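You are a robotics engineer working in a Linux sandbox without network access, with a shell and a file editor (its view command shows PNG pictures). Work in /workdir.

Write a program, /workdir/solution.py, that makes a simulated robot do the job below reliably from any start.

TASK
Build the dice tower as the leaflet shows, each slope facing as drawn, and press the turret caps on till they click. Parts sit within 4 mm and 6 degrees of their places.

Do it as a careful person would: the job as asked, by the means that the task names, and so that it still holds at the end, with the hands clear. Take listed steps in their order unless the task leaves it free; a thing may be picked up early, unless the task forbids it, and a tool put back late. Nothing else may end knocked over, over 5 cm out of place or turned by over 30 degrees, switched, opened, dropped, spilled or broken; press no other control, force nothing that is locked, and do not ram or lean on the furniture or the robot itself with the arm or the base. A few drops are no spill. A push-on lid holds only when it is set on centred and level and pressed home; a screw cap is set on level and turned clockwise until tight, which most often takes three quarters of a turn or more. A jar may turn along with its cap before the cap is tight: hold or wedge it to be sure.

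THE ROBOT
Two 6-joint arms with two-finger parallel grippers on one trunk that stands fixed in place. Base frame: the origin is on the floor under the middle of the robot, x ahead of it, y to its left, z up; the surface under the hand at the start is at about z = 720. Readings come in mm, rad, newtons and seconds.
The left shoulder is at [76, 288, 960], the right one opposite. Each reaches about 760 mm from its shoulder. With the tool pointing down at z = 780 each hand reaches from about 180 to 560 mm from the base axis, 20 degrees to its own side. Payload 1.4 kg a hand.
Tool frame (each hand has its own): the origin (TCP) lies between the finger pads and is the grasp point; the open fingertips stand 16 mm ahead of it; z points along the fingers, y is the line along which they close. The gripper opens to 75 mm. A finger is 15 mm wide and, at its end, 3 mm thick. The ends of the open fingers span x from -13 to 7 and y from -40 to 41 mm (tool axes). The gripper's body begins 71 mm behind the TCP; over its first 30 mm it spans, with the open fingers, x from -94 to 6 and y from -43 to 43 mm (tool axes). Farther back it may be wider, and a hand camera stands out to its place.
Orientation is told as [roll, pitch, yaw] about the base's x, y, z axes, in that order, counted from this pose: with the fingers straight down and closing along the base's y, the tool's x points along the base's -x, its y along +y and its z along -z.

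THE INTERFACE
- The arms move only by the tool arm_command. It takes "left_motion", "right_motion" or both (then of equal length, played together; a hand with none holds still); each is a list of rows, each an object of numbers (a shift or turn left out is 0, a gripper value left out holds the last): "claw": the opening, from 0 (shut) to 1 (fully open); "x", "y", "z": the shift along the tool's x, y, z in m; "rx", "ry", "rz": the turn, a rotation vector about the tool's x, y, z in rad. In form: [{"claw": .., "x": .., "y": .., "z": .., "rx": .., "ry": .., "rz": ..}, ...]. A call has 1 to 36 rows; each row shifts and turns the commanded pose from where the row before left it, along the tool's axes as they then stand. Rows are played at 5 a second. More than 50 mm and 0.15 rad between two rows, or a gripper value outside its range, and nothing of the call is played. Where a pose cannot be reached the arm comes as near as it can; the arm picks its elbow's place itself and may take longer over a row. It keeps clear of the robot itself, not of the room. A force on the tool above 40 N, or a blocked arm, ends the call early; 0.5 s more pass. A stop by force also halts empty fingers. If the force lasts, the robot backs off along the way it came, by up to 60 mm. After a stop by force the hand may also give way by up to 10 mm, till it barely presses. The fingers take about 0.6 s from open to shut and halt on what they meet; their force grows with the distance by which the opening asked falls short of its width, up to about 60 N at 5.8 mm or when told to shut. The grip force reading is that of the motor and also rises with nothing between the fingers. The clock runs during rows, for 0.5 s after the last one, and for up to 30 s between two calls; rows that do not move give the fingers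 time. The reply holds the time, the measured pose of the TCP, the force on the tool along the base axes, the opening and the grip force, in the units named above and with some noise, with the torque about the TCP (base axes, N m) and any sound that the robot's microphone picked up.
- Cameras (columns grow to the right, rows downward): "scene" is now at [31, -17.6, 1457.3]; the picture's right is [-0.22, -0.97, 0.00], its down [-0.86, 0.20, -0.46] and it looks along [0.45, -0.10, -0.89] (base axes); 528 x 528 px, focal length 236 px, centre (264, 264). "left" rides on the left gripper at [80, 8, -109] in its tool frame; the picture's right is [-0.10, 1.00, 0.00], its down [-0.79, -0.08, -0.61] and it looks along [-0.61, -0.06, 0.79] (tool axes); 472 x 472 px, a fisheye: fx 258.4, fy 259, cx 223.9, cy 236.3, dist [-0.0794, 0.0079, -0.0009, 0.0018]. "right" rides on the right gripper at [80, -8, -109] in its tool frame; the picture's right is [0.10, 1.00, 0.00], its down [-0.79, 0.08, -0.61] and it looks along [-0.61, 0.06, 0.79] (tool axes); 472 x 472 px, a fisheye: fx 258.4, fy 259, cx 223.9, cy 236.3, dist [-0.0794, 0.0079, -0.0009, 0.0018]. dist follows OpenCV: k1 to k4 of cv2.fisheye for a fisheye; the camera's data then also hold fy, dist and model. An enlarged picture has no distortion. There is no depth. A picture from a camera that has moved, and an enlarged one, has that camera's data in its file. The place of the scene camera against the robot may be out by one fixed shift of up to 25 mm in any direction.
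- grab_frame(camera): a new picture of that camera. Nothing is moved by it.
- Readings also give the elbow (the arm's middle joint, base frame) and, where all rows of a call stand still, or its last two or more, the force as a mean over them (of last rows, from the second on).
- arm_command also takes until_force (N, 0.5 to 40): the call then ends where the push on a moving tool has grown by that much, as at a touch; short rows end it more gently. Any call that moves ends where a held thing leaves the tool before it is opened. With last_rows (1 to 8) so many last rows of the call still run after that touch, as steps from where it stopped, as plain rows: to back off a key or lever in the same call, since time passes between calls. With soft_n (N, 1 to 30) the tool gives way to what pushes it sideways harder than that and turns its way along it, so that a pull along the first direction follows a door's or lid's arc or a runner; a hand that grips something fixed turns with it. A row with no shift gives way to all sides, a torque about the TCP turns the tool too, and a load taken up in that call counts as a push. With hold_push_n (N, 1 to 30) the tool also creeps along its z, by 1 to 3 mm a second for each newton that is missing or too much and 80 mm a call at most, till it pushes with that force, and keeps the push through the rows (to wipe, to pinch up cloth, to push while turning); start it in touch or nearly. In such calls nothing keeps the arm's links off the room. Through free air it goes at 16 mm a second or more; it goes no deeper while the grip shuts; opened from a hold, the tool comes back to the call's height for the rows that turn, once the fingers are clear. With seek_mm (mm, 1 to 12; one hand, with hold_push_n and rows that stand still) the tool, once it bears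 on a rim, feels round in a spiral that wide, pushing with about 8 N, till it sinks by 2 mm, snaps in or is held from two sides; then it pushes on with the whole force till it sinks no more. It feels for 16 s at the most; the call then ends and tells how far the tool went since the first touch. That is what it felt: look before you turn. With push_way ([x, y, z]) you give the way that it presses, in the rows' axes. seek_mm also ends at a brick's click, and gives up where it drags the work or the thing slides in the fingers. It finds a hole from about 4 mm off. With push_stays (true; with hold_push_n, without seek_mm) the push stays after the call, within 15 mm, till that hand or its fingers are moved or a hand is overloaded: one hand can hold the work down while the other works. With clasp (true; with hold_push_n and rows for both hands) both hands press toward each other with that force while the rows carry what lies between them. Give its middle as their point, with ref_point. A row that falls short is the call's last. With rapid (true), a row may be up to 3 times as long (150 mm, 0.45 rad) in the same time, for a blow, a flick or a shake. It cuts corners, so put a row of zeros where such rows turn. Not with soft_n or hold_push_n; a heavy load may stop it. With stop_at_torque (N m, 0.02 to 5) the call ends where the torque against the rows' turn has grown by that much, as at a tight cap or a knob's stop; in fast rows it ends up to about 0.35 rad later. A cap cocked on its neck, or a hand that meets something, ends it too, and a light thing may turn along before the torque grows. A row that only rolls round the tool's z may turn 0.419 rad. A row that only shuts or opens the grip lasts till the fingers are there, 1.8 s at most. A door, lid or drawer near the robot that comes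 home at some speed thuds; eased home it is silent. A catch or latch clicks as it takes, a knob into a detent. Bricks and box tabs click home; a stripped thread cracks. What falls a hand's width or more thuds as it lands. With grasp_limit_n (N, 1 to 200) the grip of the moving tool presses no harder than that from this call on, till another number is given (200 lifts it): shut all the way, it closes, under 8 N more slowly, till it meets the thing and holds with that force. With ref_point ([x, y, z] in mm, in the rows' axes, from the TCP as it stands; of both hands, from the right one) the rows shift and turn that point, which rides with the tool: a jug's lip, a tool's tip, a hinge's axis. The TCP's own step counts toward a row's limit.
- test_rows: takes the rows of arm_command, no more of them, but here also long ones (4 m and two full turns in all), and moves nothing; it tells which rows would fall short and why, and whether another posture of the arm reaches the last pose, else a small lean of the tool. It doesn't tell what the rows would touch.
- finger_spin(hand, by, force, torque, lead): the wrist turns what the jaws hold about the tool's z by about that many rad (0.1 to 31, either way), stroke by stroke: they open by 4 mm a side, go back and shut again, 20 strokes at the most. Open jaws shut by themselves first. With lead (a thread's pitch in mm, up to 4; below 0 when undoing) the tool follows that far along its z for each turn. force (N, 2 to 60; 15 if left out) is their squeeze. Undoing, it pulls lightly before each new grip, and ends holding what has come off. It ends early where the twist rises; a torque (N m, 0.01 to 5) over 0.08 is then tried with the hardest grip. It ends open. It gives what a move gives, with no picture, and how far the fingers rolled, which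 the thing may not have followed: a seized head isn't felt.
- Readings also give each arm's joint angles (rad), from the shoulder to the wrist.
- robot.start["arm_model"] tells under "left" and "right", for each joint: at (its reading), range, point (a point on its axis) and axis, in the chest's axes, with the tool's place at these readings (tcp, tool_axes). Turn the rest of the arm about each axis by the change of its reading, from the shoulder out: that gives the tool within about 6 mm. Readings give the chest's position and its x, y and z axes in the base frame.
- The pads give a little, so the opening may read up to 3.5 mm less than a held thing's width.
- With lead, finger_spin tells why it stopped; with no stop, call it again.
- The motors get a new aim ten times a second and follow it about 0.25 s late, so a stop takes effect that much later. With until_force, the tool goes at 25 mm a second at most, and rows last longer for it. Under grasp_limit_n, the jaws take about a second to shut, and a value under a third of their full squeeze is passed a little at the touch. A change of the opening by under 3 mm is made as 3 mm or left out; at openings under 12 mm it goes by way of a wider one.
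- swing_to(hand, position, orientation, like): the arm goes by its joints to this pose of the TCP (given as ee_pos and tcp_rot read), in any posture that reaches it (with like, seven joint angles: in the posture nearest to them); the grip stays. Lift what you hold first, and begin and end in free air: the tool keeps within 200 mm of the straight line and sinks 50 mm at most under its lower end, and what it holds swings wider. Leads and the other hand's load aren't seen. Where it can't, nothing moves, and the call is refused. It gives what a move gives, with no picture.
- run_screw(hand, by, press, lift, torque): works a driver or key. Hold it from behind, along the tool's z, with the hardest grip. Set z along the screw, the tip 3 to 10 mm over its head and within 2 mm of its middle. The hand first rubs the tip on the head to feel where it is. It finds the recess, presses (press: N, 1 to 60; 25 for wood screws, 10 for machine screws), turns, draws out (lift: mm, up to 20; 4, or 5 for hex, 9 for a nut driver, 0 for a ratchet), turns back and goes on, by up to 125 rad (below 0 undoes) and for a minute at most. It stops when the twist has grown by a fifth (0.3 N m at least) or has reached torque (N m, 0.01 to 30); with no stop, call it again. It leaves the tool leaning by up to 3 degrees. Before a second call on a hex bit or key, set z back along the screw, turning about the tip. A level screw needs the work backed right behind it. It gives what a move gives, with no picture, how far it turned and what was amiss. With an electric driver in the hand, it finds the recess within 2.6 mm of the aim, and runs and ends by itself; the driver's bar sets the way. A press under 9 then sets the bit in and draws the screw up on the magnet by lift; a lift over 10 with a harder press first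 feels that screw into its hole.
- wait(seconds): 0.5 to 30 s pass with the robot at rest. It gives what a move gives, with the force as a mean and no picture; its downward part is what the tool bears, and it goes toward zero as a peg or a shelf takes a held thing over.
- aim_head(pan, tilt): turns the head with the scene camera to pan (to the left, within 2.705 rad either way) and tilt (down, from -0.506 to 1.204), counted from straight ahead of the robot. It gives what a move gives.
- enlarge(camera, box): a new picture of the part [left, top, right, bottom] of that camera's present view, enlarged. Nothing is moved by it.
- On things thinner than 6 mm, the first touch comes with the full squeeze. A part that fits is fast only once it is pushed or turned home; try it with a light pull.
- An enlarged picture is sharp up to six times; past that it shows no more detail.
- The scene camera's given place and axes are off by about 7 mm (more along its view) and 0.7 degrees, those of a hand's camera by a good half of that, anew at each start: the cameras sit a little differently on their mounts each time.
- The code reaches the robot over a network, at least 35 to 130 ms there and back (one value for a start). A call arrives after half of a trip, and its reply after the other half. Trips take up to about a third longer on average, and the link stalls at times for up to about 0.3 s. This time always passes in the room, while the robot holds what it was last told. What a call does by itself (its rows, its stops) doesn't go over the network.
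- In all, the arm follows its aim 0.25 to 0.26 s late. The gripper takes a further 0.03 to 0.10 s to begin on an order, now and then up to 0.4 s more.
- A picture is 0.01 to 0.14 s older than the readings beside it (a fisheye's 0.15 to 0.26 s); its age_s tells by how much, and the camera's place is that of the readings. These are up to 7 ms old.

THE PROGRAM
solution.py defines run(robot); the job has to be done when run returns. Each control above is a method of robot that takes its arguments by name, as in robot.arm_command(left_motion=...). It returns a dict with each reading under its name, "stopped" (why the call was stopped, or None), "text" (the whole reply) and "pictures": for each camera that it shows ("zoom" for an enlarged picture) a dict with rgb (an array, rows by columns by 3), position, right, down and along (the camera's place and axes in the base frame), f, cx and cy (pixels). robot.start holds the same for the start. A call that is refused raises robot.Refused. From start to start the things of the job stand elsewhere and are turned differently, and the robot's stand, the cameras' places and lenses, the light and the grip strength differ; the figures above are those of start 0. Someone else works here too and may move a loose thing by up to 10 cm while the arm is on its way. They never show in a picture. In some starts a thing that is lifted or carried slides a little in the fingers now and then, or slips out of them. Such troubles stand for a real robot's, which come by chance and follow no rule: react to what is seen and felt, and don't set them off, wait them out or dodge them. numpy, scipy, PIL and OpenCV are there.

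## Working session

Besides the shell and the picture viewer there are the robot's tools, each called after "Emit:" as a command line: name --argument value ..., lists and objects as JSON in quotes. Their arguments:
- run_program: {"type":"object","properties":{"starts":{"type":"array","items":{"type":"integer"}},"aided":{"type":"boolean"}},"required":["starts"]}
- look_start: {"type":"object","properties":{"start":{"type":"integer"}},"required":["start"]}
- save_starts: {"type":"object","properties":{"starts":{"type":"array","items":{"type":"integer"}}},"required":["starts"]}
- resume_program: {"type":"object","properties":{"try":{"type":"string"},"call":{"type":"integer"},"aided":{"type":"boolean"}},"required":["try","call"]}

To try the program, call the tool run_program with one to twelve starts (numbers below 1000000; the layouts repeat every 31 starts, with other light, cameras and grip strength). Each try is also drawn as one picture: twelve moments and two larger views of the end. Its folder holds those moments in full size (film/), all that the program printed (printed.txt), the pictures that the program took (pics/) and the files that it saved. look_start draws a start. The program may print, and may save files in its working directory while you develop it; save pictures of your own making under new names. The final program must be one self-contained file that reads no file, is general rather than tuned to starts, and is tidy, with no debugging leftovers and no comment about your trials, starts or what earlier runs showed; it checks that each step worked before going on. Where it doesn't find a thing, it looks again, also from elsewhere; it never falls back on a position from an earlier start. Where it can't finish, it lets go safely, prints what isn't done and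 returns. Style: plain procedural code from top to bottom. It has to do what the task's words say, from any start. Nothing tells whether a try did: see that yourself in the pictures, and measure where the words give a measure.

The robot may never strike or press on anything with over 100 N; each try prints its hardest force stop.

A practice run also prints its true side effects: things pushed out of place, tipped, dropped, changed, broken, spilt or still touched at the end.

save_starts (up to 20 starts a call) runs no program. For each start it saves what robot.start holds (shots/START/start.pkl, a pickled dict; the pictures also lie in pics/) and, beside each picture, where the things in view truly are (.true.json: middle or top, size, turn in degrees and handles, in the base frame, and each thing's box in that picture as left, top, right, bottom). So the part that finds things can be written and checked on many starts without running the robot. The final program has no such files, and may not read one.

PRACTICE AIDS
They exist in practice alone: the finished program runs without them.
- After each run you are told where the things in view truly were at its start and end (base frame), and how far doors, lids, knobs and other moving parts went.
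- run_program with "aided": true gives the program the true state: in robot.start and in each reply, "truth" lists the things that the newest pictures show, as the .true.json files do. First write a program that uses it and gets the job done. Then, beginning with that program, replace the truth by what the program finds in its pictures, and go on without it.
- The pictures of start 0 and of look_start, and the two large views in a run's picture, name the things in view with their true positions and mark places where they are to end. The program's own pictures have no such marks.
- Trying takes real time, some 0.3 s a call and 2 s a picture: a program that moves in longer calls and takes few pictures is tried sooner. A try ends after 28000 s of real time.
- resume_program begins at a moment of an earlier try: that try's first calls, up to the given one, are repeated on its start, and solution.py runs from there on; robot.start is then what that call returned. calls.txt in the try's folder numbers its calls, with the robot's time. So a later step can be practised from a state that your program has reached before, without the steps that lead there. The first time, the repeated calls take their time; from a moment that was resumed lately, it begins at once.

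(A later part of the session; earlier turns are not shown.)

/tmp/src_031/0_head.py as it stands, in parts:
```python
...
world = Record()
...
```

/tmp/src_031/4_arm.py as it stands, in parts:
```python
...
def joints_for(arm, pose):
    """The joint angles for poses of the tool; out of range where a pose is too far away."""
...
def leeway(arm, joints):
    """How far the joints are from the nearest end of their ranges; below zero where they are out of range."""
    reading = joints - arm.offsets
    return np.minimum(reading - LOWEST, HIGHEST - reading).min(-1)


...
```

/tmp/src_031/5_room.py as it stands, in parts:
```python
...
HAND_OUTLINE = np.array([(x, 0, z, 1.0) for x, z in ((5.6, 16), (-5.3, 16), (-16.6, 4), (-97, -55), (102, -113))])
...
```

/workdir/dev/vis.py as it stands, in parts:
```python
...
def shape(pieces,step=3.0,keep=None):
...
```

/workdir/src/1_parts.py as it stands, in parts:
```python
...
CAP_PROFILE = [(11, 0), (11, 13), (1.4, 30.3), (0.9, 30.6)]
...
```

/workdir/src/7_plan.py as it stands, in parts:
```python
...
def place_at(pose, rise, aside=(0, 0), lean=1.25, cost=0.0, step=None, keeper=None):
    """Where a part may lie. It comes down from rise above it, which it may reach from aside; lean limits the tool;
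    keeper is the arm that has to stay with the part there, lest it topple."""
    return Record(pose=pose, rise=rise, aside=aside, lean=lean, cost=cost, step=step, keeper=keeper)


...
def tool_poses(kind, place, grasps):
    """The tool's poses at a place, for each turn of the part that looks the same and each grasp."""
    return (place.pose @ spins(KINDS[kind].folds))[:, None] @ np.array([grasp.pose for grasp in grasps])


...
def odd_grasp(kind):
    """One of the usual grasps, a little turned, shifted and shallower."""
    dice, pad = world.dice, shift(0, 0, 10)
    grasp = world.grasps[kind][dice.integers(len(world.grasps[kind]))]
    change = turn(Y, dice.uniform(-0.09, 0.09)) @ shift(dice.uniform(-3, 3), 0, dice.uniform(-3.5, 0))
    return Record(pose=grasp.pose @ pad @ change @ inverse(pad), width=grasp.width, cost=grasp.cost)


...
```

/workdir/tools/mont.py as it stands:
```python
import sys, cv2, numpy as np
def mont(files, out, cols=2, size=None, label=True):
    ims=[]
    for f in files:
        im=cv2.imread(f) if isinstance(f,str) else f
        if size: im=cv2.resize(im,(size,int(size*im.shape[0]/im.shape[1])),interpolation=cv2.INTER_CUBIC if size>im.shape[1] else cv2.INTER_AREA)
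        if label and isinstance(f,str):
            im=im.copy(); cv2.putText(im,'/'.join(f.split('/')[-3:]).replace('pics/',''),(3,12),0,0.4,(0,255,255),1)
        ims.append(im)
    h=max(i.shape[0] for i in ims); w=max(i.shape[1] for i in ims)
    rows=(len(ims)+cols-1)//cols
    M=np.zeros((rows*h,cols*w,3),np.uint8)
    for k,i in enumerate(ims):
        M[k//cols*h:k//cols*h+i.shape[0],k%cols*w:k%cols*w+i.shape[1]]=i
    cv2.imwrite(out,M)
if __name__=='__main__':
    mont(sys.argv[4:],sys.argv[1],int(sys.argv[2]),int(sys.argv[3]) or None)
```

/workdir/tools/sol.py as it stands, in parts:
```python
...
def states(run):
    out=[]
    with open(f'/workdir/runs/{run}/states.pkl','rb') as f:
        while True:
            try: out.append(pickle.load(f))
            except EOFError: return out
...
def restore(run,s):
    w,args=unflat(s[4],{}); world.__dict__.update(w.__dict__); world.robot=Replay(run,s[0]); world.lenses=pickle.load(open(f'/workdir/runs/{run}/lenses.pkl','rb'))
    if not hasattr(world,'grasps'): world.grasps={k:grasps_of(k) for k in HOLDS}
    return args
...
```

```bash
cd /workdir; cat src/0_head.py src/7_plan.py
```

```text
"""Builds the dice tower of the leaflet.

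Every part is found by fitting its edge model to the pictures. The base is set down where both
arms reach it well. Each part is then taken, lined up over its place under the eyes of both hand
cameras, lowered and checked. Lengths are in mm, angles in rad, and poses are 4 x 4 matrices.
"""
from contextlib import suppress
from itertools import product

import cv2
import numpy as np
from scipy.optimize import least_squares
from scipy.spatial import ConvexHull
from scipy.spatial.transform import Rotation

TABLE = 720.0
BOARD = 8.0
X, Y, Z = 0, 1, 2
UP = np.array([0.0, 0.0, 1.0])
SIGNS = (-1, 1)


class Record:
    """A plain set of named values."""

    def __init__(self, **values):
        self.__dict__.update(values)


class Trouble(Exception):
    """A step did not work as it should."""


class Replan(Exception):
    """A part lies otherwise than the plan assumed."""


world = Record()


# ---------------------------------------------------------------- poses

def shift(x=0.0, y=0.0, z=0.0):
    T = np.eye(4)
    T[:3, 3] = x, y, z
    return T


def turn(axis, angle):
    """A turn about one axis; an array of angles gives an array of poses."""
    T = np.tile(np.eye(4), np.shape(angle) + (1, 1))
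    i, j = (axis + 1) % 3, (axis + 2) % 3
    T[..., i, i] = T[..., j, j] = np.cos(angle)
    T[..., j, i] = np.sin(angle)
    T[..., i, j] = -np.sin(angle)
    return T


def inverse(T):
    out = T.copy()
    out[..., :3, :3] = np.swapaxes(T[..., :3, :3], -1, -2)
    out[..., :3, 3] = -np.einsum("...ij,...j->...i", out[..., :3, :3], T[..., :3, 3])
    return out


def moved(T, points):
    points = np.asarray(points, float)
    if points.ndim == 1:
        return T[..., :3, :3] @ points + T[..., :3, 3]
    return points @ np.swapaxes(T[..., :3, :3], -1, -2) + T[..., None, :3, 3]


def lifted(pose, height):
    return shift(0, 0, height) @ pose


def from_step(step):
    """The pose of six numbers: a shift and a rotation vector."""
    T = shift(*step[:3])
    T[:3, :3] = Rotation.from_rotvec(step[3:]).as_matrix()
    return T


def to_step(T):
    return np.r_[T[:3, 3], Rotation.from_matrix(T[:3, :3]).as_rotvec()]


def length(v):
    return np.linalg.norm(v, axis=-1)


def unit(v):
    return v / (length(v)[..., None] + 1e-12)


def heading(T):
    return np.arctan2(T[1, 0], T[0, 0])


def spins(count, axis=Z):
    return turn(axis, np.arange(count) * 2 * np.pi / count)


# ---------------------------------------------------------------- planning grasps

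PAD = 8.0
ACROSS = {X: turn(Z, np.pi / 2), Y: np.eye(4), Z: turn(X, np.pi / 2)}


def hold(point, width, cost, across=ACROSS[Y], pad=PAD, tilts=range(0, 360, 10)):
    """A point of a part that may lie between the pads, pad ahead of the TCP, with the tool tilted by these degrees."""
    poses = shift(*point) @ across @ turn(Y, np.radians(tilts))[:, None] @ spins(2) @ shift(0, 0, -pad)
    return [Record(pose=pose, width=width, cost=cost) for pose in poses.reshape(-1, 4, 4)]


def cap_hold(askew):
    """Holds on a cap with the closing line turned by an angle from right across it toward its axis."""
    profile = np.array([(0, s * radius, z) for s in SIGNS for radius, z in CAP_PROFILE])
    along = profile @ turn(X, askew)[:3, 1]
    return hold(profile[[along.argmin(), along.argmax()]].mean(0), np.ptp(along), 7, turn(X, askew), 10.5)


SLOPE_HOLDS = ([hold((x, 0, 26), 58, abs(x) / 60) for x in (-20, -10, 0, 10, 20)]
               + [hold((0, y, 28), 66, 3, ACROSS[X]) for y in (-23.5, 23.5)]
               + [hold((0, y, 22), 44, 3, ACROSS[Z]) for y in (-21, 21)])
PANEL_HOLDS = ([hold((x, 0, z), 4, abs(x) / 50 + (z - 118) / 20) for x in (-20, 0, 20) for z in (118, 123, 127)]
               + [hold((x, 0, z), 4, 4) for x in (-29, 29) for z in (13, 120)])
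HOLDS = dict(
    base=[hold((x, y, 20), 10, abs(x - 80) / 8) for x in (73, 80, 88) for y in (-57, 57)],
    ramp=SLOPE_HOLDS, chute=SLOPE_HOLDS, wall=PANEL_HOLDS, window=PANEL_HOLDS, gate=PANEL_HOLDS,
    post=([hold((0, 0, z), 18, (z - 120) / 40) for z in (120, 130, 138)]
          + [hold((2, 0, z), 18, 3 + abs(125 - z) / 30, pad=11) for z in (20, 60, 95, 125, 141)]),
    crown=[hold((0, 52, z), 12, (z - 19) / 6) for z in (20, 22)],
    cap=([hold((0, 0, z), 22, (z - 8.5) / 6, pad=10.5, tilts=range(37, 330, 5)) for z in (8.5, 10.5)]
         + [hold((0, 0, 15.2), 30.5, 5, ACROSS[Z], 10.5, range(0, 30, 5))]
         + [cap_hold(askew) for askew in (0.25, 0.49, 0.9, 1.2)]),
    fence=([hold((x, 0, 24), 6, abs(x) / 50) for x in (-20, 0, 20)] + [hold((x, 0, 17), 6, 3) for x in (-44, 44)]
           + [hold((x, y, 17), 34, 3, ACROSS[Z], 16, range(45, 360, 90)) for x in (-30, 30) for y in (-2, 2)]))
# How a part may be set down on its way, to be taken anew.
STAGES = dict(base=[UPRIGHT], ramp=[UPRIGHT, *SIDEWAYS], chute=[UPRIGHT, *SIDEWAYS], post=[PRONE], crown=[UPRIGHT],
              cap=KINDS["cap"].rests, **dict.fromkeys(PLATES, [UPRIGHT, OVER, PRONE, inverse(PRONE)]))


def grasps_of(kind):
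    """The grasps in which the hand keeps clear of the part: the tool's pose in the part's frame, a width and a cost."""
    grasps = []
    for grasp in sum(HOLDS[kind], []):
        balls = hand_balls(grasp.width + 2)
        room = box_distances(moved(grasp.pose, balls[:, :3]), np.eye(4), KINDS[kind].model.boxes) - balls[:, 3]
        if kind == "cap" or room.min() > 0.5:
            grasps.append(grasp)
    return grasps


def place_at(pose, rise, aside=(0, 0), lean=1.25, cost=0.0, step=None, keeper=None):
    """Where a part may lie. It comes down from rise above it, which it may reach from aside; lean limits the tool;
    keeper is the arm that has to stay with the part there, lest it topple."""
    return Record(pose=pose, rise=rise, aside=aside, lean=lean, cost=cost, step=step, keeper=keeper)


def seat_place(step, base_pose):
    rise = max(step.entries[0] + 25, KINDS[step.kind].rise)
    return place_at(base_pose @ step.seat, rise, base_pose[:2, :2] @ step.aside, step.lean, step=step)


def openings(width):
    """A narrow and a wide opening of the fingers for a thing of this width."""
    return min(max(width + 8, 13), OPEN), min(width + 20, OPEN)


def drawn(tool, distance):
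    """A pose of the tool drawn up as steeply as it can go without moving along its closing line."""
    return shift(*distance * unit(UP - tool[:3, 1] * tool[2, 1])) @ tool


def tool_poses(kind, place, grasps):
    """The tool's poses at a place, for each turn of the part that looks the same and each grasp."""
    return (place.pose @ spins(KINDS[kind].folds))[:, None] @ np.array([grasp.pose for grasp in grasps])


def grasp_costs(arm, kind, place, grasps):
    """How awkward each of those poses is for the arm; infinite where it cannot take them."""
    tools = tool_poses(kind, place, grasps)
    lean, askew = np.arccos(-tools[..., 2, 2].clip(-1, 1)), np.abs(tools[..., 2, 1])
    lowest = (tools[..., 2, :] @ HAND_OUTLINE.T).min(-1) - askew * [grasp.width / 2 + 7 for grasp in grasps]
    fit_for = (lean < place.lean) & (askew < (0.85 if kind != "cap" else 0.2)) & (lowest > ground(moved(tools, (0, 0, PAD))))
    if place.keeper:
        top = moved(place.pose, KINDS[kind].model.corners)[:, 2].max()
        fit_for &= (arm is place.keeper) & (tools[..., :3, 1] @ place.pose[:3, 1] > 0) & (tools[..., 2, 3] > top - 25)
    costs, extra = np.full(lean.shape, np.inf), 0
    for above in (shift(), shift(*place.aside, place.rise)):
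        joints = joints_for(arm, above @ tools[fit_for])
        spare, (elbow, sideways) = leeway(arm, joints), joints[:, [2, 4]].T
        strained = 3 * np.exp(-spare / 0.09) + 3 * np.exp(-(elbow / 0.7) ** 3) + 0.15 * sideways ** 2
        extra = extra + np.where(spare > 0.03, strained, np.inf)
    costs[fit_for] = extra + (1.5 * (lean / place.lean) ** 2 + 6 * askew + [grasp.cost for grasp in grasps])[fit_for]
    return costs


def room_at(arm, kind, held_at, tool, rise, gap, things):
    """The least room that the open hand has in a grasp and on the way up from it. It may brush a board's edge."""
    heights = np.r_[0, 7, np.arange(15, rise, 15), rise]
    joints = joints_for(arm, np.array([drawn(tool, height) for height in heights]))
    itself = [new_thing(kind, tool @ inverse(held_at))] if kind != "cap" else []
    fingers, heel = moved(tool, hand_balls(gap)[:2 * len(FINGER_POINTS), :3]), moved(tool, HEEL)
    if leeway(arm, joints).min() < 0 or (fingers[:, 2] < ground(fingers, 4) - 3).any():
        return -1.0
    if (heel[:, 2] < ground(heel, -8)).any() or clearance(arm, joints[:6], gap + 3, itself).min() < 0.8:
        return -1.0
    room = clearance(arm, joints, gap, things, floor=False).min()
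    return min(room, 1.25) if (fingers[:, 2] < ground(fingers, -2)).any() else room


def odd_grasp(kind):
    """One of the usual grasps, a little turned, shifted and shallower."""
    dice, pad = world.dice, shift(0, 0, 10)
    grasp = world.grasps[kind][dice.integers(len(world.grasps[kind]))]
    change = turn(Y, dice.uniform(-0.09, 0.09)) @ shift(dice.uniform(-3, 3), 0, dice.uniform(-3.5, 0))
    return Record(pose=grasp.pose @ pad @ change @ inverse(pad), width=grasp.width, cost=grasp.cost)


def rim_grasp(kind):
    """A grasp anywhere on the rim of a plate. It may come at a slant to the faces, which then turn flat to the pads."""
    dice, shape = world.dice, KINDS[kind].model
    side = shift(*shape.middle) @ turn(Y, dice.integers(4) * np.pi / 2) @ turn(Z, dice.integers(2) * np.pi)
    half, thick, back = moved(inverse(side), shape.corners).max(0)
    depth, slant, tilt = dice.uniform((7, -0.7, -0.9), (22, 0.7, 0.9))
    rim, skew = side @ shift(dice.uniform(-1, 1) * (half - 8), 0, -back), (depth + 3) * np.tan(slant)
    pose = rim @ turn(X, slant) @ shift(0, skew / 2, depth) @ turn(Y, tilt) @ shift(0, 0, -16)
    cost = 40 / depth + 10 * abs(slant) if inside(shape.solids, moved(rim, [(-5, 0, 5), (5, 0, 5)])).all() else np.inf
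    return Record(pose=pose, width=2 * thick / np.cos(slant) + abs(skew), cost=cost)


def within_reach(part, chance_grasp, most):
    """Of many grasps picked by chance, some that an arm can take where the part lies."""
    grasps = [chance_grasp(part.kind) for _ in range(12000)]
    costs = [grasp_costs(arm, part.kind, place_at(part.pose, part.rise), grasps) for arm in world.arms]
    return [grasp for grasp, cost in zip(grasps, np.min(costs, (0, 1))) if np.isfinite(cost)][:most]


def holder_of(part):
    return next((arm for arm in world.arms if arm.held is part), None)


def plan_hop(part, goals, stages, grasps):
    """The first hop of the easiest way to bring a part to one of the goals, perhaps by way of other places.

    Gives the arm, the grasp's width, the place to go to, and the tool's poses at both ends of each hop; or None.
    """
    holder = holder_of(part)
    grasps = grasps + ([Record(pose=inverse(holder.grip), width=holder.gap, cost=0.0)] if holder else [])
    places = [place_at(part.pose, part.rise), *goals, *stages]
    things = [thing for thing in world.things if thing is not part]
    costs = np.array([[grasp_costs(arm, part.kind, place, grasps) for arm in world.arms] for place in places], np.float32)
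    checked = np.zeros(costs.shape, bool)
    for a, tool in part.failures:
        alike = np.einsum("...ij,ij", tool_poses(part.kind, places[0], grasps)[..., :3, :3], tool[:3, :3]) > 2.85
        costs[0, a] += 1 + 2.5 * alike
    costs += world.dice.uniform(0, min(len(part.failures), 3) * 0.6, len(grasps))
    if holder:
        costs[0], checked[0] = np.inf, True
        costs[0, world.arms.index(holder), 0, -1] = 0
    easiest, tolls = costs.min(2), np.array([place.cost for place in places])
    for _ in range(1500):
        onward = [np.where([place in goals for place in places], tolls, np.inf)]
        carried = []
        for _ in range(4):
            carried.append((easiest + onward[-1][:, None, None]).min(0))
            onward.append((easiest + carried[-1]).min((1, 2)) + tolls + 6)
        hops = int(np.argmin([costs_left[0] for costs_left in onward]))
        if not np.isfinite(onward[hops][0]):
            break
        visits, here = [], 0
        for left in range(hops - 1, -1, -1):
            a, g = np.unravel_index((easiest[here] + carried[left]).argmin(), easiest[here].shape)
            there = (easiest[:, a, g] + onward[left]).argmin()
            visits += [(p, a, costs[p, a, :, g].argmin(), g) for p in (here, there)]
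            here = there
        tools = [tool_poses(part.kind, places[p], [grasps[g]])[s, 0] for p, _, s, g in visits]
        doubtful = [(visit, tool) for visit, tool in zip(visits, tools) if not checked[visit]]
        if not doubtful:
            return Record(arm=world.arms[visits[0][1]], width=grasps[visits[0][3]].width, place=places[visits[1][0]], tools=tools)
        for (p, a, s, g), tool in doubtful:
            room = room_at(world.arms[a], part.kind, grasps[g].pose, tool, places[p].rise, grasps[g].width + 5, things)
            costs[p, a, s, g] += np.inf if room < 1.2 else 2.5 / (room - 0.7) + max(10 - room, 0) / 10 - 0.8
            checked[p, a, s, g], easiest[p, a, g] = True, costs[p, a, :, g].min()
    return None


def footprint(kind, poses):
    shape = KINDS[kind].model
    return moved(poses, np.vstack([shape.edges[::len(shape.edges) // 60 + 1], shape.spots[:40]])) * (1, 1, 0)


def set_on_table(kind, poses):
    """Those of the poses at which a part rests level on the table or on a board, raised to that height."""
    rim = footprint(kind, poses)
    levels = np.array([ground(rim + (x, y, 0)) for x, y in product((-9, 9), (-9, 9))])
    poses = poses.copy()
    poses[:, 2, 3] += levels.max((0, 2))
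    return poses[(np.ptp(levels, axis=(0, 2)) == 0) & (depth_inside(world.table, rim).min(1) > 25)]


def free_places(part, count, rest=UPRIGHT, keeper=None):
    """Places where a part can rest, away from all else and if possible from the table's edge.

    They are near the keeper, if an arm is to stay with the part; if not, they leave the building site free.
    """
    dice, tries = world.dice, 1500
    poses = turn(Z, dice.uniform(-np.pi, np.pi, tries)) @ resting(part.kind, rest)
    middle, wide = (keeper.root[1, 3], 350) if keeper else (35, 485)
    poses[:, :2, 3] += dice.uniform((220, middle - wide), (600, middle + wide), (tries, 2))
    poses = set_on_table(part.kind, poses)
    rim = footprint(part.kind, poses) + (TABLE + (26 if keeper else 14)) * UP
    room = distances(rim, [thing for thing in world.things if thing is not part], 100).min(1)
    if part.kind != "base" and not keeper:
        room = np.minimum(room, distances(rim, [new_thing("base", world.site)], 160).min(1) - 50)
    costs = 40 / room.clip(1) + (140 - depth_inside(world.table, rim).min(1)).clip(0) / 20
    return [place_at(poses[k], KINDS[part.kind].rise, cost=costs[k], keeper=keeper) for k in np.flatnonzero(room > 16)[:count]]


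def stages_for(part):
    """Places to set a part down on its way. A slope or post that stands upright is kept so.

    A panel is left alone only on its long edge, and only if it has to change hands.
    """
    keep_upright = part.racked or part.kind in ("ramp", "chute", "post") and part.pose[2, 2] > 0.9 and not holder_of(part)
    rests = [rest for rest in STAGES[part.kind] if rest is UPRIGHT or not keep_upright]
    if part.kind not in PANELS:
        return [place for rest in rests for place in free_places(part, 50, rest)]
    alone = [place for rest in rests[2:] for place in free_places(part, 30, rest)]
    for place in alone:
        place.cost += 20
    return alone + [place for rest, arm in product(rests, world.arms) for place in free_places(part, 35, rest, arm)]


def pick_up_plan(part):
    """A hop that just picks a loose plate up somehow, with no place to go to as yet; or None."""
    grasps = within_reach(part, rim_grasp, 1200) if part.kind in PLATES and not holder_of(part) else []
    plan = plan_hop(part, [place_at(part.pose, part.rise)], [], grasps) if grasps else None
    if plan:
        plan.place = None
    return plan


def plan_for(part, goals):
    """The next hop for a part, or None."""
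    usual, fallen = world.grasps[part.kind], abs(part.pose[2, 1]) > 0.3
    return (fallen and pick_up_plan(part) or plan_hop(part, goals, stages_for(part), usual)
            or plan_hop(part, goals, stages_for(part), usual + within_reach(part, odd_grasp, 500))
            or (None if fallen else pick_up_plan(part)))
```

```bash
cd /workdir; cat tools/sol.py; grep -n "search_table" runs/031_start28/trace.txt | cut -c1-420 | head -4; ls shots; cat tools/caps.py | head -50
```

```text
import os; os.environ['OPENBLAS_NUM_THREADS']='1'
import glob,pickle,time,sys,json
for _f in sorted(glob.glob('/workdir/src/[0-9]*.py')): exec(compile(open(_f).read(),_f,'exec'))
from mont import mont
np.set_printoptions(linewidth=200,suppress=True,precision=2)
def load(run): return {e['n']:e for e in pickle.load(open(f'/workdir/runs/{run}/log.pkl','rb'))}
def pic(e): return list(e['r']['pictures'].values())[0]
def draw(v,bodies,screens=(),scale=1,crop=None,im=None):
    if im is None: im=cv2.resize(np.ascontiguousarray(v.rgb[:,:,::-1]),None,fx=scale,fy=scale,interpolation=cv2.INTER_CUBIC)
    U=[]
    for b in bodies:
        i=seen_edges(v,b,[*bodies,*screens])
        if not len(i): continue
        u,n,_,_=trace(v,b,i); d,s=nearest_edge(v,u,n,2); U.append(u)
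        for p,dd,ss in zip((u+.5)*scale-.5,d,s):
            cv2.circle(im,(int(round(p[0]*8)),int(round(p[1]*8))),5,(0,255,0) if abs(dd)<0.9 and ss>0.03 else (255,0,255),-1,cv2.LINE_AA,3)
    if crop and U:
        U=np.vstack(U)*scale; lo=np.maximum(U.min(0)-crop,0).astype(int); hi=(U.max(0)+crop).astype(int); im=im[lo[1]:hi[1],lo[0]:hi[0]]
    return im
NAMES={'dice tower base':'base','dice ramp':'ramp','dice chute':'chute','corner post':'post','wall panel':'wall','window panel':'window','gate panel':'gate','tower crown':'crown','end fence':'fence','turret cap':'cap'}
def true_pose(t):
    k=NAMES[t['name']]; return k,shift(*t['centre'])@turn(Z,np.radians(t['yaw']))@shift(*-KINDS[k].model.middle)
def mosaic(L):
    T=[pic(e) for e in L.values() if e['tag']=='tile']; lo=np.min([(-t['cx'],-t['cy']) for t in T],0); hi=np.max([(528-t['cx'],528-t['cy']) for t in T],0)
    im=np.zeros((int(hi[1]-lo[1])+1,int(hi[0]-lo[0])+1,3),np.uint8)
    for t in T:
        M=np.array([[1,0,-t['cx']-lo[0]],[0,1,-t['cy']-lo[1]]]); cv2.warpAffine(t['rgb'],M,im.shape[1::-1],im,cv2.INTER_CUBIC,cv2.BORDER_TRANSPARENT)
    return {**T[0],'rgb':im,'cx':-lo[0],'cy':-lo[1]}
def load_world(st):
    d=pickle.load(open(f'/workdir/shots/world{st}.pkl','rb')); world.__dict__.update(d); world.things=[new_thing(t.kind,t.pose) for t in d['things']]+[new_thing(k,shift(0,0,720)) for k in ('mast','trunk')]
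    world.arms=[new_arm('left',1),new_arm('right',-1)]; world.dice=np.random.default_rng(0); world.mirages=[]; world.clicks=0
    for a in world.arms: a.reading=np.array([0.9*a.side,0.3,1.4,1.3,0,0]); a.mount=shift(80,8*a.side,-109)
    if not hasattr(world,'grasps'): world.grasps={k:grasps_of(k) for k in HOLDS}
def unflat(x, seen):
    if x[0] == 'R':
        if x[2] not in seen: seen[x[2]] = Record(); seen[x[2]].__dict__.update({k: unflat(v, seen) for k, v in x[1].items()})
        return seen[x[2]]
    if x[0] in 'LT': return (list if x[0] == 'L' else tuple)(unflat(v, seen) for v in x[1])
    return x[1]
def states(run):
    out=[]
    with open(f'/workdir/runs/{run}/states.pkl','rb') as f:
        while True:
            try: out.append(pickle.load(f))
            except EOFError: return out
class Replay:
    def __init__(s,run,n): s.run=run; s.n=n
    def enlarge(s,**k):
        s.n+=1; return {'pictures':{'zoom':saved_pic(s.run,s.n)}}
def saved_pic(run,n):
    calls=[int(l.split()[0]) for l in open(f'/workdir/runs/{run}/calls.txt') if 'enlarge' in l]
    files=sorted(glob.glob(f'/workdir/runs/{run}/pics/*_zoom.png'),key=lambda f:int(os.path.basename(f).split('_')[0]))
    p=files[calls.index(n)-len(calls)][:-4]; c=json.load(open(p+'.json')); c['rgb']=cv2.imread(p+'.png')[:,:,::-1].copy(); return c
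def restore(run,s):
    w,args=unflat(s[4],{}); world.__dict__.update(w.__dict__); world.robot=Replay(run,s[0]); world.lenses=pickle.load(open(f'/workdir/runs/{run}/lenses.pkl','rb'))
    if not hasattr(world,'grasps'): world.grasps={k:grasps_of(k) for k in HOLDS}
    return args
def state_at(run,n,name): return [s for s in states(run) if s[0]==n and s[2]==name][-1]
import builtins
LAST=Record(fit=None)
_fit0=fit
def fit(views,bodies,screens=(),*a,**k):
    _fit0(views,bodies,screens,*a,**k); LAST.fit=(views,bodies,screens); LAST.all=getattr(LAST,'all',[])[-30:]+[LAST.fit]
def overlays(f=None,scale=1.5):
    views,bodies,screens=f or LAST.fit; return [draw(v,bodies,screens,scale) for v in views]
31:  48  101.3  = search_table post@[351 -236 728 -1 0] post@[351 -291 728 -1 0] post@[350 -346 728 -1 0] post@[349 -401 728 -1 0] wall@[531 -239 728 -1 0] window@[531 -294 728 -1 0] wall@[530 -349 728 -1 0] gate@[529 -404 728 -1 0] fence@[416 -277 728 89 0] crown@[563 232 728 6 0] chute@[443 26 720 -97 0] chute@[387 280 728 100 0] ramp@[341 69 720 -62 0] cap@[778 338 731 94 90] cap@[468 357 739 -69 90] cap@[494 389 
685: 911 1595.7  = search_table fence@[416 -277 728 89 0] cap@[778 338 731 94 90] cpu 0.0
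695: 919 1604.0  = search_table fence@[416 -277 728 89 0] cap@[778 338 731 94 90] cpu 0.0
705: 927 1612.0  = search_table fence@[416 -277 728 89 0] cap@[778 338 731 94 90] cpu 0.0
0
1
10
11
12
13
14
15
16
17
18
19
2
3
4
5
6
7
8
9
world0.pkl
world1.pkl
world2.pkl
world3.pkl
world4.pkl
world5.pkl
world6.pkl
world7.pkl
world8.pkl
world9.pkl
import sys,glob,re
rows=[]
for f in sorted(glob.glob('/workdir/runs/%s*/trace.txt'%sys.argv[1])):
    cur=None
    for l in open(f):
        l=re.sub(' +',' ',l.strip()); w=l.split()
        if len(w)<3: continue
        if w[2]=='take' and 'cap@' in l:
            m=re.search(r'cap@\[(.*?)\] grasp\[(.*?)\] T\[(.*?)\]',l); c=m[1].split()
            cur=dict(run=f.split('/')[-2][9:],n=w[0],tilt=int(c[4]),g=m[2].replace('-0','0'),lean=m[3].split()[3],at=' '.join(c[:3]),gap='',end='',grip='',tr=''); rows.append(cur)
        elif cur and w[2]=='do_step': cur=None
        elif cur and '= set_fingers 0.0' in l: cur['gap']=w[-1]
        elif cur and '= look_at_part' in l and not cur['gap']: cur['tr']=(re.search(r'vs truth (\[.*?\])',l) or ['',''])[1]; cur['q']=w[6]
        elif cur and '= find_in_fingers' in l and not cur['grip']: cur['grip']=re.search(r'grip \[(\S+ \S+ \S+)',l)[1]
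        elif cur and w[2]=='RAISE' and not cur['end']: cur['end']=w[3]+':'+('drop' if 'left the tool' in l else 'miss' if 'missed' in l else 'notwhere' if 'not where' in l else 'replan' if 'Replan' in l else l.split('(')[1][:25])
if len(sys.argv)>2:
    for r in rows:
        if eval(sys.argv[2],r.copy()): print(r['run'],r['n'],r['at'],'tilt',r['tilt'],'g',r['g'],'lean',r['lean'],'q',r.get('q'),'gap',r['gap'],'grip',r['grip'],r['end'])
else:
    import collections; S=collections.defaultdict(list)
    for r in rows: S[(min((0,90,119),key=lambda t:abs(t-r['tilt'])),r['g'].split()[3],'steep' if int(r['lean'])<30 else 'lean')].append(r['gap']+('!'+r['end'].split(':')[1][:4] if r['end'] else ''))
    for k in sorted(S): print(k,' '.join(S[k]))
```

```bash
cd /workdir; cat src/4_arm.py src/5_room.py
```

```text
# ---------------------------------------------------------------- the arms

AXES = (Z, Y, Y, Y, X, Z)
LINKS = (shift(20), shift(0, 0, 264), shift(-60, 0, 245), shift(0, 0, 74), shift(), shift(44, 0, 166.3))
LOWEST = np.array([-1.7, -0.9, 0.42, -1.5, -1.5, -2.02])
HIGHEST = np.array([1.7, 2.0, 2.7, 1.5, 1.5, 2.02])
STIFFNESS = np.array([80e3, 80e3, 80e3, 11e3, 11e3, 11e3])
# How far a joint trails its aim when it turns back and when it turns on, and how widely it lands.
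TRAIL = np.array([(-5.5, -22, -21, -16, -13, -10), (5.5, 21, 15, 13.5, 13, 10)]) / 1000
SCATTER = np.array([1.7, 3.3, 4.5, 3.7, 2.0, 2.3]) / 1000
# By what share of a row the joints of the wrist lag behind the others.
LAG = np.array([0, 0, 0, 0.6, 0.65, 0.65])
SHOULDER = np.eye(6)[1]
DOWN = np.diag([-1.0, 1.0, -1.0, 1.0])
OPEN, EMPTY = 75.0, 0.4
NEWTONS_PER_MM3 = 1.1e-5


def new_arm(name, side):
    """offsets: true joint angles less those read; mount: the camera in the tool's frame; grip: the held part in it."""
    return Record(name=name, side=side, root=shift(60, 300 * side, 960), offsets=np.zeros(6), trail=TRAIL.copy(),
                  mount=None, reading=None, aim=None, gap=OPEN, held=None, grip=None)


def other(arm):
    return next(item for item in world.arms if item is not arm)


def arm_frames(arm, joints):
    """The frame at each joint and, last, that of the tool."""
    frames = [np.broadcast_to(arm.root, joints.shape[:-1] + (4, 4))]
    for k, (axis, onward) in enumerate(zip(AXES, LINKS)):
        frames.append(frames[-1] @ turn(axis, joints[..., k]) @ onward)
    return frames


def tool_pose(arm, joints):
    return arm_frames(arm, joints)[-1]


def joints_now(arm):
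    return arm.reading + arm.offsets


def hand_pose(arm):
    return tool_pose(arm, joints_now(arm))


def joints_for(arm, pose):
    """The joint angles for poses of the tool; out of range where a pose is too far away."""
    wrist = moved(pose, -LINKS[5][:3, 3]) - arm.root[:3, 3]
    bearing = np.arctan2(wrist[..., 1], wrist[..., 0])
    local = turn(Z, -bearing) @ pose
    lean, pitch = -np.arcsin(local[..., 1, 2].clip(-1, 1)), np.arctan2(local[..., 0, 2], local[..., 2, 2]) % (2 * np.pi)
    rest = turn(X, -lean) @ turn(Y, -pitch) @ local
    x = np.hypot(wrist[..., 0], wrist[..., 1]) - LINKS[0][0, 3] - LINKS[3][2, 3] * np.sin(pitch)
    z = wrist[..., 2] - LINKS[3][2, 3] * np.cos(pitch)
    upper, fore = LINKS[1][2, 3], length(LINKS[2][:3, 3])
    cosine = (x ** 2 + z ** 2 - upper ** 2 - fore ** 2) / (2 * upper * fore)
    bend = np.arccos(np.clip(cosine, -1, 1))
    shoulder = np.arctan2(x, z) - np.arctan2(fore * np.sin(bend), upper + fore * np.cos(bend))
    elbow = bend - np.arctan2(LINKS[2][0, 3], LINKS[2][2, 3])
    return np.stack([bearing, shoulder, elbow, pitch - shoulder - elbow, lean, np.arctan2(rest[..., 1, 0], rest[..., 0, 0])], -1)


def leeway(arm, joints):
    """How far the joints are from the nearest end of their ranges; below zero where they are out of range."""
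    reading = joints - arm.offsets
    return np.minimum(reading - LOWEST, HIGHEST - reading).min(-1)


def joints_near(arm, pose, start):
    """The joint angles for a pose; where it is out of range, those from which the fingers come nearest to it."""
    joints, low, high = joints_for(arm, pose), LOWEST + arm.offsets, HIGHEST + arm.offsets
    if leeway(arm, joints) >= 0:
        return joints
    return least_squares(lambda joints: to_step(inverse(pose) @ tool_pose(arm, joints)) * (1, 1, 1, 60, 60, 60),
                         np.clip(start, low + 0.001, high - 0.001), bounds=(low, high), max_nfev=40).x


def jacobian(arm, joints, point):
    """How a point that rides with the tool, given in the tool's frame, shifts and turns with each joint."""
    *frames, tool = arm_frames(arm, joints)
    axes = np.stack([frame[..., :3, axis] for frame, axis in zip(frames, AXES)], -2)
    levers = moved(tool, point)[..., None, :] - np.stack([frame[..., :3, 3] for frame in frames], -2)
    return np.swapaxes(np.concatenate([np.cross(axes, levers), axes], -1), -1, -2)


def strain(arm, joints, force, point):
    """How far the joints have to be aimed beyond where they are, to push with a force at a point of the tool."""
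    return force @ jacobian(arm, joints, point)[..., :3, :] / STIFFNESS


def load_strain(arm, joints):
    if arm.held is None:
        return np.zeros_like(joints)
    shape = KINDS[arm.held.kind].model
    return strain(arm, joints, NEWTONS_PER_MM3 * shape.volume * UP, moved(arm.grip, shape.balance))


def read_pose(reply, arm):
    roll, pitch, yaw = reply[arm.name + "_tcp_rot"]
    return shift(*reply[arm.name + "_ee_pos"]) @ turn(Z, yaw) @ turn(Y, pitch) @ turn(X, roll) @ DOWN


def note(reply):
    """Takes over the readings of a reply."""
    world.clicks += any(sound in (reply.get("heard") or "") for sound in ("snap", "click"))
    for arm in world.arms:
        arm.reading, arm.gap = joints_for(arm, read_pose(reply, arm)), reply[arm.name + "_finger_gap"]
        if arm.held is not None:
            arm.held.pose = hand_pose(arm) @ arm.grip
    return reply


def aim_afresh(arm):
    """Aims the arm at where it is, so that its aim is known: small errors add up over many rows, and a stop cuts them short."""
    arm.aim = arm.reading + arm.trail.mean(0) + load_strain(arm, joints_now(arm))
    pose = tool_pose(arm, arm.aim)
    angles = Rotation.from_matrix((pose @ DOWN)[:3, :3]).as_euler("xyz")
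    with suppress(world.robot.Refused):
        note(world.robot.swing_to(hand=arm.name, position=pose[:3, 3].tolist(), orientation=angles.tolist()))


def send(arm, aims, gap=None):
    """Plays joint aims as rows. Raises Trouble if the robot stops or falls short on the way."""
    rows, pose = [], tool_pose(arm, arm.aim)
    for aim in aims:
        step = to_step(inverse(pose) @ tool_pose(arm, aim))
        count = int(max(length(step[:3]) / 45, length(step[3:]) / 0.135)) + 1
        for after in tool_pose(arm, np.linspace(arm.aim, aim, count + 1)[1:]):
            step = to_step(inverse(pose) @ after) / (1000, 1000, 1000, 1, 1, 1)
            rows.append(dict(zip(("x", "y", "z", "rx", "ry", "rz"), step.tolist())))
            pose = after
        arm.aim = aim
    if gap is not None:
        rows[0]["claw"] = float(np.clip(gap / OPEN, 0, 1))
    for first in range(0, len(rows), 36):
        try:
            reply = note(world.robot.arm_command(**{arm.name + "_motion": rows[first:first + 36]}))
            stopped = reply["stopped"] or "out of reach" * ("out of reach" in reply["text"])
        except world.robot.Refused as refusal:
            stopped = f"refused: {refusal}"
        if stopped:
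            aim_afresh(arm)
            raise Trouble(f"the {arm.name} arm did not get there ({stopped})")


def follow(arm, path, beyond=0.0, free=True):
    """Goes through joint angles, one a row. Each joint is aimed ahead by what it trails, and slackened at the end.

    beyond is a further strain, for pushing. A move through free air also teaches how far the joints trail.
    """
    points = np.vstack([joints_now(arm), path])
    ways = np.sign(np.diff(points, axis=0)) * (np.ptp(points, axis=0) > 0.001)
    aims = points[1:] - arm.offsets + load_strain(arm, points[1:]) + arm.trail.mean(0) + beyond
    ahead = aims + ways * (arm.trail[1] - arm.trail[0]) / 2
    ahead[:-1] += LAG * np.diff(ahead, axis=0)
    send(arm, np.clip([*ahead, *[ahead[-1]] * 3, aims[-1]], LOWEST - 0.025, HIGHEST + 0.025))
    if free:
        miss = points[-1] - joints_now(arm)
        if np.abs(miss).max() > 0.12:
            aim_afresh(arm)
            raise Trouble(f"something holds the {arm.name} arm back")
        lesson = 0.35 * np.clip(miss, -0.012, 0.012) * (ways[-1] == np.array([[-1], [1]]))
        arm.trail = np.clip(arm.trail + lesson, TRAIL - 0.016, TRAIL + 0.016)


def eased(count):
    """Shares of a way, in so many rows, that start and end slowly."""
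    return (1 - np.cos(np.pi * np.arange(1, count + 1) / count)) / 2


def swing(arm, start, goal):
    """The rows of a straight way in the joints."""
    poses = tool_pose(arm, np.linspace(start, goal, 9))
    steps = np.array([to_step(step) for step in inverse(poses[:-1]) @ poses[1:]])
    count = int(max(length(steps[:, :3]).sum() / 28, length(steps[:, 3:]).sum() / 0.09)) + 2
    return start + eased(count)[:, None] * (goal - start)


def line(arm, goal, pace):
    """The rows of a straight way of the tool to a pose, with about so many mm in each."""
    start = hand_pose(arm)
    step = to_step(inverse(start) @ goal)
    count = int(max(length(step[:3]) / pace, length(step[3:]) / 0.08)) + 1
    rows = [joints_now(arm)]
    for share in eased(count):
        rows.append(joints_near(arm, start @ from_step(step * share), rows[-1]))
    return rows[1:]


def glide(arm, goal, pace=14.0, **options):
    follow(arm, line(arm, goal, pace), **options)


def set_fingers(arm, gap):
    send(arm, [arm.aim] * 4, gap)


JOINT_SETS = [np.flatnonzero(used) for used in product((0, 1), repeat=6)][1:]


def error_from(arm, goal, point, weights):
    """The weighted shift and turn that would bring a point of the tool to where it is with the tool at a goal."""
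    pose = hand_pose(arm)
    return weights @ np.r_[moved(goal, point) - moved(pose, point), to_step(goal @ inverse(pose))[3:]]


def line_up(arm, goal, point, weights, within):
    """Nudges the tool to a pose till the weighted error of a point of it is within bounds; tells that error.

    A joint that is moved lands a little off and the others stay put, so each nudge moves as few as will do.
    """
    errors = []
    for attempt in range(12):
        joints, error = joints_now(arm), error_from(arm, goal, point, weights)
        errors.append(error)
        stuck = attempt > 3 and length(np.ptp(errors[-4:], axis=0)) < 0.2 * length(error)
        if length(error) < within * (1 + attempt / 12) or stuck:
            break
        effect, options = weights @ jacobian(arm, joints, point), []
        for used in JOINT_SETS:
            change = np.zeros(6)
            change[used] = np.linalg.lstsq(effect[:, used], error, rcond=None)[0]
            left, spread = length(error - effect @ change), effect[:, used] * (SCATTER[used] + 0.03 * np.abs(change[used]))
            if left < 0.75 * length(error) and leeway(arm, joints + change) > min(leeway(arm, joints) - 0.001, 0.04):
                options.append((left ** 2 + 0.6 * (spread ** 2).sum(), joints + change))
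        if not options:
            break
        follow(arm, [min(options, key=lambda item: item[0])[1]])
    return length(error_from(arm, goal, point, weights))


# ---------------------------------------------------------------- keeping clear

MARGIN = 28.0
LEVERS = np.array([500, 500, 420, 300, 240, 140])
FINGER = KINDS["finger_b"].model
FINGER_POINTS = np.vstack([FINGER.edges[::2], FINGER.spots[:90], FINGER.corners])
HAND_BALLS = np.array([(x, y, -86, 17) for x in np.linspace(-83, -7, 6) for y in np.linspace(-33, 33, 5)]
                      + [(-84, y, -68, 12) for y in np.linspace(-33, 33, 5)]
                      + [(-44, 0, z, 37) for z in range(-125, -200, -24)]
                      + [(x, 0, -137, 17) for x in (0, 22, 44, 66)] + [(92, y, -125, 20) for y in (-9, 9)], float)
WRIST_BALLS = np.array([(-58, 0, 0, 44), (-82, 0, 0, 44), (-25, 0, -50, 36)], float)
FOREARM_BALLS = np.array([(0, 0, z, 48) for z in range(-250, 1, 50)], float)
HAND_OUTLINE = np.array([(x, 0, z, 1.0) for x, z in ((5.6, 16), (-5.3, 16), (-16.6, 4), (-97, -55), (102, -113))])
HEEL = np.array([(x, y, -57) for x in (-95, 6) for y in (-45, 0, 45)], float)


def finger_things(pose, gap):
    return [new_thing(kind, pose @ shift(0, side * gap / 2)) for kind, side in (("finger_a", -1), ("finger_b", 1))]


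def arm_things(arm, joints=None):
    frames = arm_frames(arm, joints_now(arm) if joints is None else joints)
    return finger_things(frames[6], arm.gap) + [new_thing("hand", frames[6]), new_thing("wrist", frames[4])] + [
        new_thing("limb", frames[k] @ shift(0, 0, -250)) for k in (2, 3)]


def obstacles(arm):
    return [thing for thing in world.things if thing is not arm.held] + arm_things(other(arm))


def hand_balls(gap):
    """Balls that stand for the hand, as rows of place and radius in the tool's frame."""
    finger = np.c_[FINGER_POINTS + (0, gap / 2, 0), np.zeros(len(FINGER_POINTS))]
    return np.vstack([finger, finger * (1, -1, 1, 1), HAND_BALLS])


def distances(points, things, limit):
    """How far the points are from the nearest of the things, up to a limit."""
    least = np.full(points.shape[:-1], float(limit))
    for thing in things:
        shape, berth = KINDS[thing.kind].model, KINDS[thing.kind].berth
        middle = moved(thing.pose, shape.middle)
        close = np.einsum("...i,...i->...", points - middle, points - middle) < (shape.radius + berth + limit) ** 2
        if close.any():
            least[close] = np.minimum(least[close], box_distances(points[close], thing.pose, shape.boxes) - berth)
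    return least


def clearance(arm, joints, gap, things, carried=None, floor=True):
    """For each row of joint angles, how far the arm and what it carries stay from the things and the table."""
    frames, balls = arm_frames(arm, joints), hand_balls(gap)
    if carried is not None:
        shape = KINDS[carried.kind].model
        outside = moved(arm.grip, np.vstack([shape.spots[:120], shape.edges[::len(shape.edges) // 100 + 1]]))
        balls = np.vstack([balls, np.c_[outside, np.zeros(len(outside))]])
    groups = (frames[6], balls), (frames[4], WRIST_BALLS), (frames[3], FOREARM_BALLS)
    points = np.concatenate([moved(frame, some[:, :3]) for frame, some in groups], -2)
    radii = np.concatenate([some[:, 3] for _, some in groups])
    room = points[..., 2] - ground(points, 6) + (1.5 if floor else 50)
    for some, limit in ((radii == 0, MARGIN + 5), (radii > 0, 110)):
        room[:, some] = np.minimum(room[:, some], distances(points[:, some], things, limit))
    camera = moved(inverse(frames[1]) @ frames[6], HAND_BALLS[-2:, :3])
    from_upper_arm = length(camera - camera.clip(0, LINKS[1][:3, 3])).min(-1) - 62
    return np.minimum((room - radii).min(-1), from_upper_arm)


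def span(a, b):
    return length((a - b) * LEVERS)


def route(arm, goal):
    """Joint angles to go through, so that the arm comes to the goal by a short way with room to spare."""
    start, things = joints_now(arm), obstacles(arm)
    at_ends = clearance(arm, np.array([start, goal]), arm.gap, things, arm.held) - 2

    def free(a, b):
        steps = np.linspace(a, b, int(span(a, b) / 18) + 2)
        wanted = np.minimum(np.minimum(at_ends[0] + 0.1 * span(steps, start), at_ends[1] + 0.1 * span(steps, goal)), MARGIN)
        return all((clearance(arm, steps[k::4], arm.gap, things, arm.held) >= wanted[k::4]).all()
                   for k in (2, 0, 1, 3) if k < len(steps))

    if free(start, goal):
        return [goal]
    trees, ways = [[(0.0, [start])], [(0.0, [goal])]], []
    for attempt in range(600):
        if len(ways) * attempt > 200:
            break
        share = np.clip(world.dice.uniform(-0.3, 1.3), 0, 1)
        via = start + share * (goal - start) + (world.dice.normal(size=6) * 30 - (0, 45, 20, 0, 0, 0)) * (1.5 + attempt / 40) / LEVERS
        via = np.clip(via, LOWEST + arm.offsets + 0.03, HIGHEST + arm.offsets - 0.03)
        if clearance(arm, via[None], arm.gap, things, arm.held)[0] < min(MARGIN, at_ends.min() + 5):
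            continue
        reached = []
        for tree in trees:
            ranked = sorted(tree, key=lambda node: 0.6 * node[0] + span(node[1][-1], via))[:3]
            for cost, path in ranked:
                if free(path[-1], via):
                    tree.append((cost + span(path[-1], via) + 60, path + [via]))
                    reached.append(tree[-1])
                    break
        if len(reached) == 2:
            ways.append((reached[0][0] + reached[1][0], reached[0][1][1:-1] + reached[1][1][::-1]))
    if not ways:
        raise Trouble(f"no free way for the {arm.name} arm")
    return min(ways, key=lambda way: way[0])[1]


def travel(arm, goal):
    stops = [joints_now(arm), *route(arm, goal)]
    follow(arm, np.vstack([swing(arm, a, b) for a, b in zip(stops, stops[1:])]))


def travel_to(arm, pose):
    """Travels to a pose of the tool, or to one close by."""
    goal = joints_near(arm, pose, joints_now(arm))
    if length(to_step(inverse(pose) @ tool_pose(arm, goal)) * (1, 1, 1, 60, 60, 60)) > 12:
        raise Trouble(f"the {arm.name} arm cannot reach so far")
    travel(arm, goal)


def park(arm):
    """Takes the arm out to its own side, where it hides nothing from the head."""
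    rest = np.array([0.9 * arm.side, 0.3, 1.4, 1.3, 0, 0])
    if span(joints_now(arm), rest) > 60:
        travel(arm, rest)


def viewpoints(arm, point, nearest, farthest, things, room, around=1.3):
    """Joint angles that bring the point before the hand's camera with room around the arm, and the camera's places."""
    count, dice = 1200, world.dice
    toward = np.arctan2(*(point - arm.root[:3, 3])[1::-1])
    sight = turn(Z, toward + dice.uniform(-around, around, count)) @ turn(Y, dice.uniform(-1.35, -0.1, count)) @ DOWN
    eyes = point - dice.uniform(nearest, farthest, (count, 1)) * sight[:, :3, 2]
    poses = sight @ turn(Z, dice.uniform(-0.8, 0.8, count)) @ turn(Y, 0.25)
    poses[:, :3, 3] = eyes - poses[:, :3, :3] @ arm.mount[:3, 3]
    joints = joints_for(arm, poses)
    i = np.flatnonzero(leeway(arm, joints) > 0.12)[:220]
    i = i[clearance(arm, joints[i], arm.gap, things, arm.held) > min(room, MARGIN)]
    i = i[(distances(moved(poses[i], HAND_BALLS[:, :3]), things, room + 40) - HAND_BALLS[:, 3]).min(-1) > room]
    return joints[i], eyes[i]


def share_in_sight(eyes, points, things):
    """For each eye, the share of the points that none of the things hide."""
    pairs = np.repeat(eyes, len(points), 0), np.tile(points, (len(eyes), 1))
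    clear = np.ones(len(pairs[0]), bool)
    for thing in things:
        clear[clear] = ~hidden(KINDS[thing.kind].model.solids, *(moved(inverse(thing.pose), ends[clear]) for ends in pairs))
    return clear.reshape(len(eyes), len(points)).mean(1)
```

```bash
cd /workdir/tools; cat > far.py <<'E'
from sol import *
run='031_start28'
S=[s for s in states(run) if s[2]=='plan_hop']
s=S[-1]; print(s[:4]); args=restore(run,s)
part=args[0]; print(part.kind, part.pose, part.rise, CAP_PROFILE, world.table, [a.offsets for a in world.arms])
arm=world.arms[0]
g=world.grasps['cap']+[odd_grasp('cap') for _ in range(6000)]
T=tool_poses('cap',place_at(part.pose,0),g); print(T.shape)
W=np.broadcast_to([x.width for x in g],T.shape[:2])
T=T.reshape(-1,4,4); W=W.ravel()
lean=np.arccos(-T[:,2,2]); ask=np.abs(T[:,2,1])
low=(T[:,2,:]@HAND_OUTLINE.T).min(-1)-ask*(W/2+7)
J=joints_for(arm,T); L=leeway(arm,J)
for am in (0.2,0.4,0.6,0.85,1.01):
    ok=(ask<am)&(low>720)&(lean<1.5)
    k=np.flatnonzero(ok)[np.argsort(-L[ok])[:3]]
    for i in k: print(am,'lean %.2f ask %.2f w %.1f lee %.3f'%(lean[i],ask[i],W[i],L[i]),J[i], T[i,:3,3])
E
python3 far.py; sed -n 1,226p ../src/1_parts.py | grep -n "cap" 
```

```text
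(961, 1627.4, 'plan_hop', 15)
cap [[ -0.    -1.     0.08 777.51]
 [  0.    -0.08  -1.   338.26]
 [  1.     0.     0.   731.  ]
 [  0.     0.     0.     1.  ]] 55 [(11, 0), (11, 13), (1.4, 30.3), (0.9, 30.6)] [[[ 898.  580.]]

 [[ 782.  584.]]

 [[ 326.  592.]]

 [[ 278.  592.]]

 [[ 274.  552.]]

 [[ 254. -568.]]

 [[ 254. -700.]]

 [[ 898. -700.]]] [array([-0.02, -0.  ,  0.  , -0.04, -0.02,  0.05]), array([-0.01,  0.  , -0.01,  0.01,  0.02, -0.  ])]
(12, 6536, 4, 4)
0.2 lean 0.23 ask 0.00 w 22.0 lee -0.180 [ 0.15  1.56  0.24  1.36  0.23 -1.5 ] [778.29 328.33 743.45]
0.2 lean 0.07 ask 0.00 w 24.5 lee -0.180 [ 0.08  1.53  0.24  1.35 -0.07 -1.31] [777.51 328.89 743.81]
0.2 lean 0.63 ask 0.00 w 22.0 lee -0.180 [-0.15  1.62  0.24  1.44 -0.61  1.29] [778.99 319.22 740.49]
0.4 lean 0.58 ask 0.00 w 25.5 lee -0.180 [-0.14  1.62  0.24  1.11 -0.55  1.89] [774.64 324.07 740.67]
0.4 lean 0.00 ask 0.00 w 22.0 lee -0.180 [ 0.1   1.54  0.24  1.36 -0.   -1.55] [778.27 328.58 743.33]
0.4 lean 0.36 ask 0.00 w 24.5 lee -0.180 [ 0.01  1.53  0.24  1.3  -0.35 -1.37] [776.82 324.94 741.59]
0.6 lean 0.06 ask 0.00 w 25.5 lee -0.180 [-0.02  1.54  0.24  1.34 -0.05  1.96] [778.16 332.11 741.95]
0.6 lean 0.41 ask 0.36 w 32.8 lee -0.180 [-0.04  1.56  0.24  1.57 -0.34 -0.19] [783.34 318.77 747.85]
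0.6 lean 0.41 ask 0.36 w 32.8 lee -0.180 [-0.06  1.54  0.24  1.21 -0.39 -0.07] [778.21 319.06 746.09]
0.85 lean 0.06 ask 0.00 w 25.5 lee -0.180 [-0.02  1.54  0.24  1.34 -0.05  1.96] [778.16 332.11 741.95]
0.85 lean 0.41 ask 0.36 w 32.8 lee -0.180 [-0.04  1.56  0.24  1.57 -0.34 -0.19] [783.34 318.77 747.85]
0.85 lean 0.41 ask 0.36 w 32.8 lee -0.180 [-0.06  1.54  0.24  1.21 -0.39 -0.07] [778.21 319.06 746.09]
1.01 lean 0.06 ask 0.00 w 25.5 lee -0.180 [-0.02  1.54  0.24  1.34 -0.05  1.96] [778.16 332.11 741.95]
1.01 lean 0.41 ask 0.36 w 32.8 lee -0.180 [-0.04  1.56  0.24  1.57 -0.34 -0.19] [783.34 318.77 747.85]
1.01 lean 0.41 ask 0.36 w 32.8 lee -0.180 [-0.06  1.54  0.24  1.21 -0.39 -0.07] [778.21 319.06 746.09]
135:def cap_model():
185:    cap=kind_of(cap_model(), "blue", 12, [PRONE, turn(Y, 2.08)]),
225:         *[step_of("cap", shift(x, y, 168), [11], 0, 0.55, [(x, y)], lean=0.42) for x, y in CORNERS],
```

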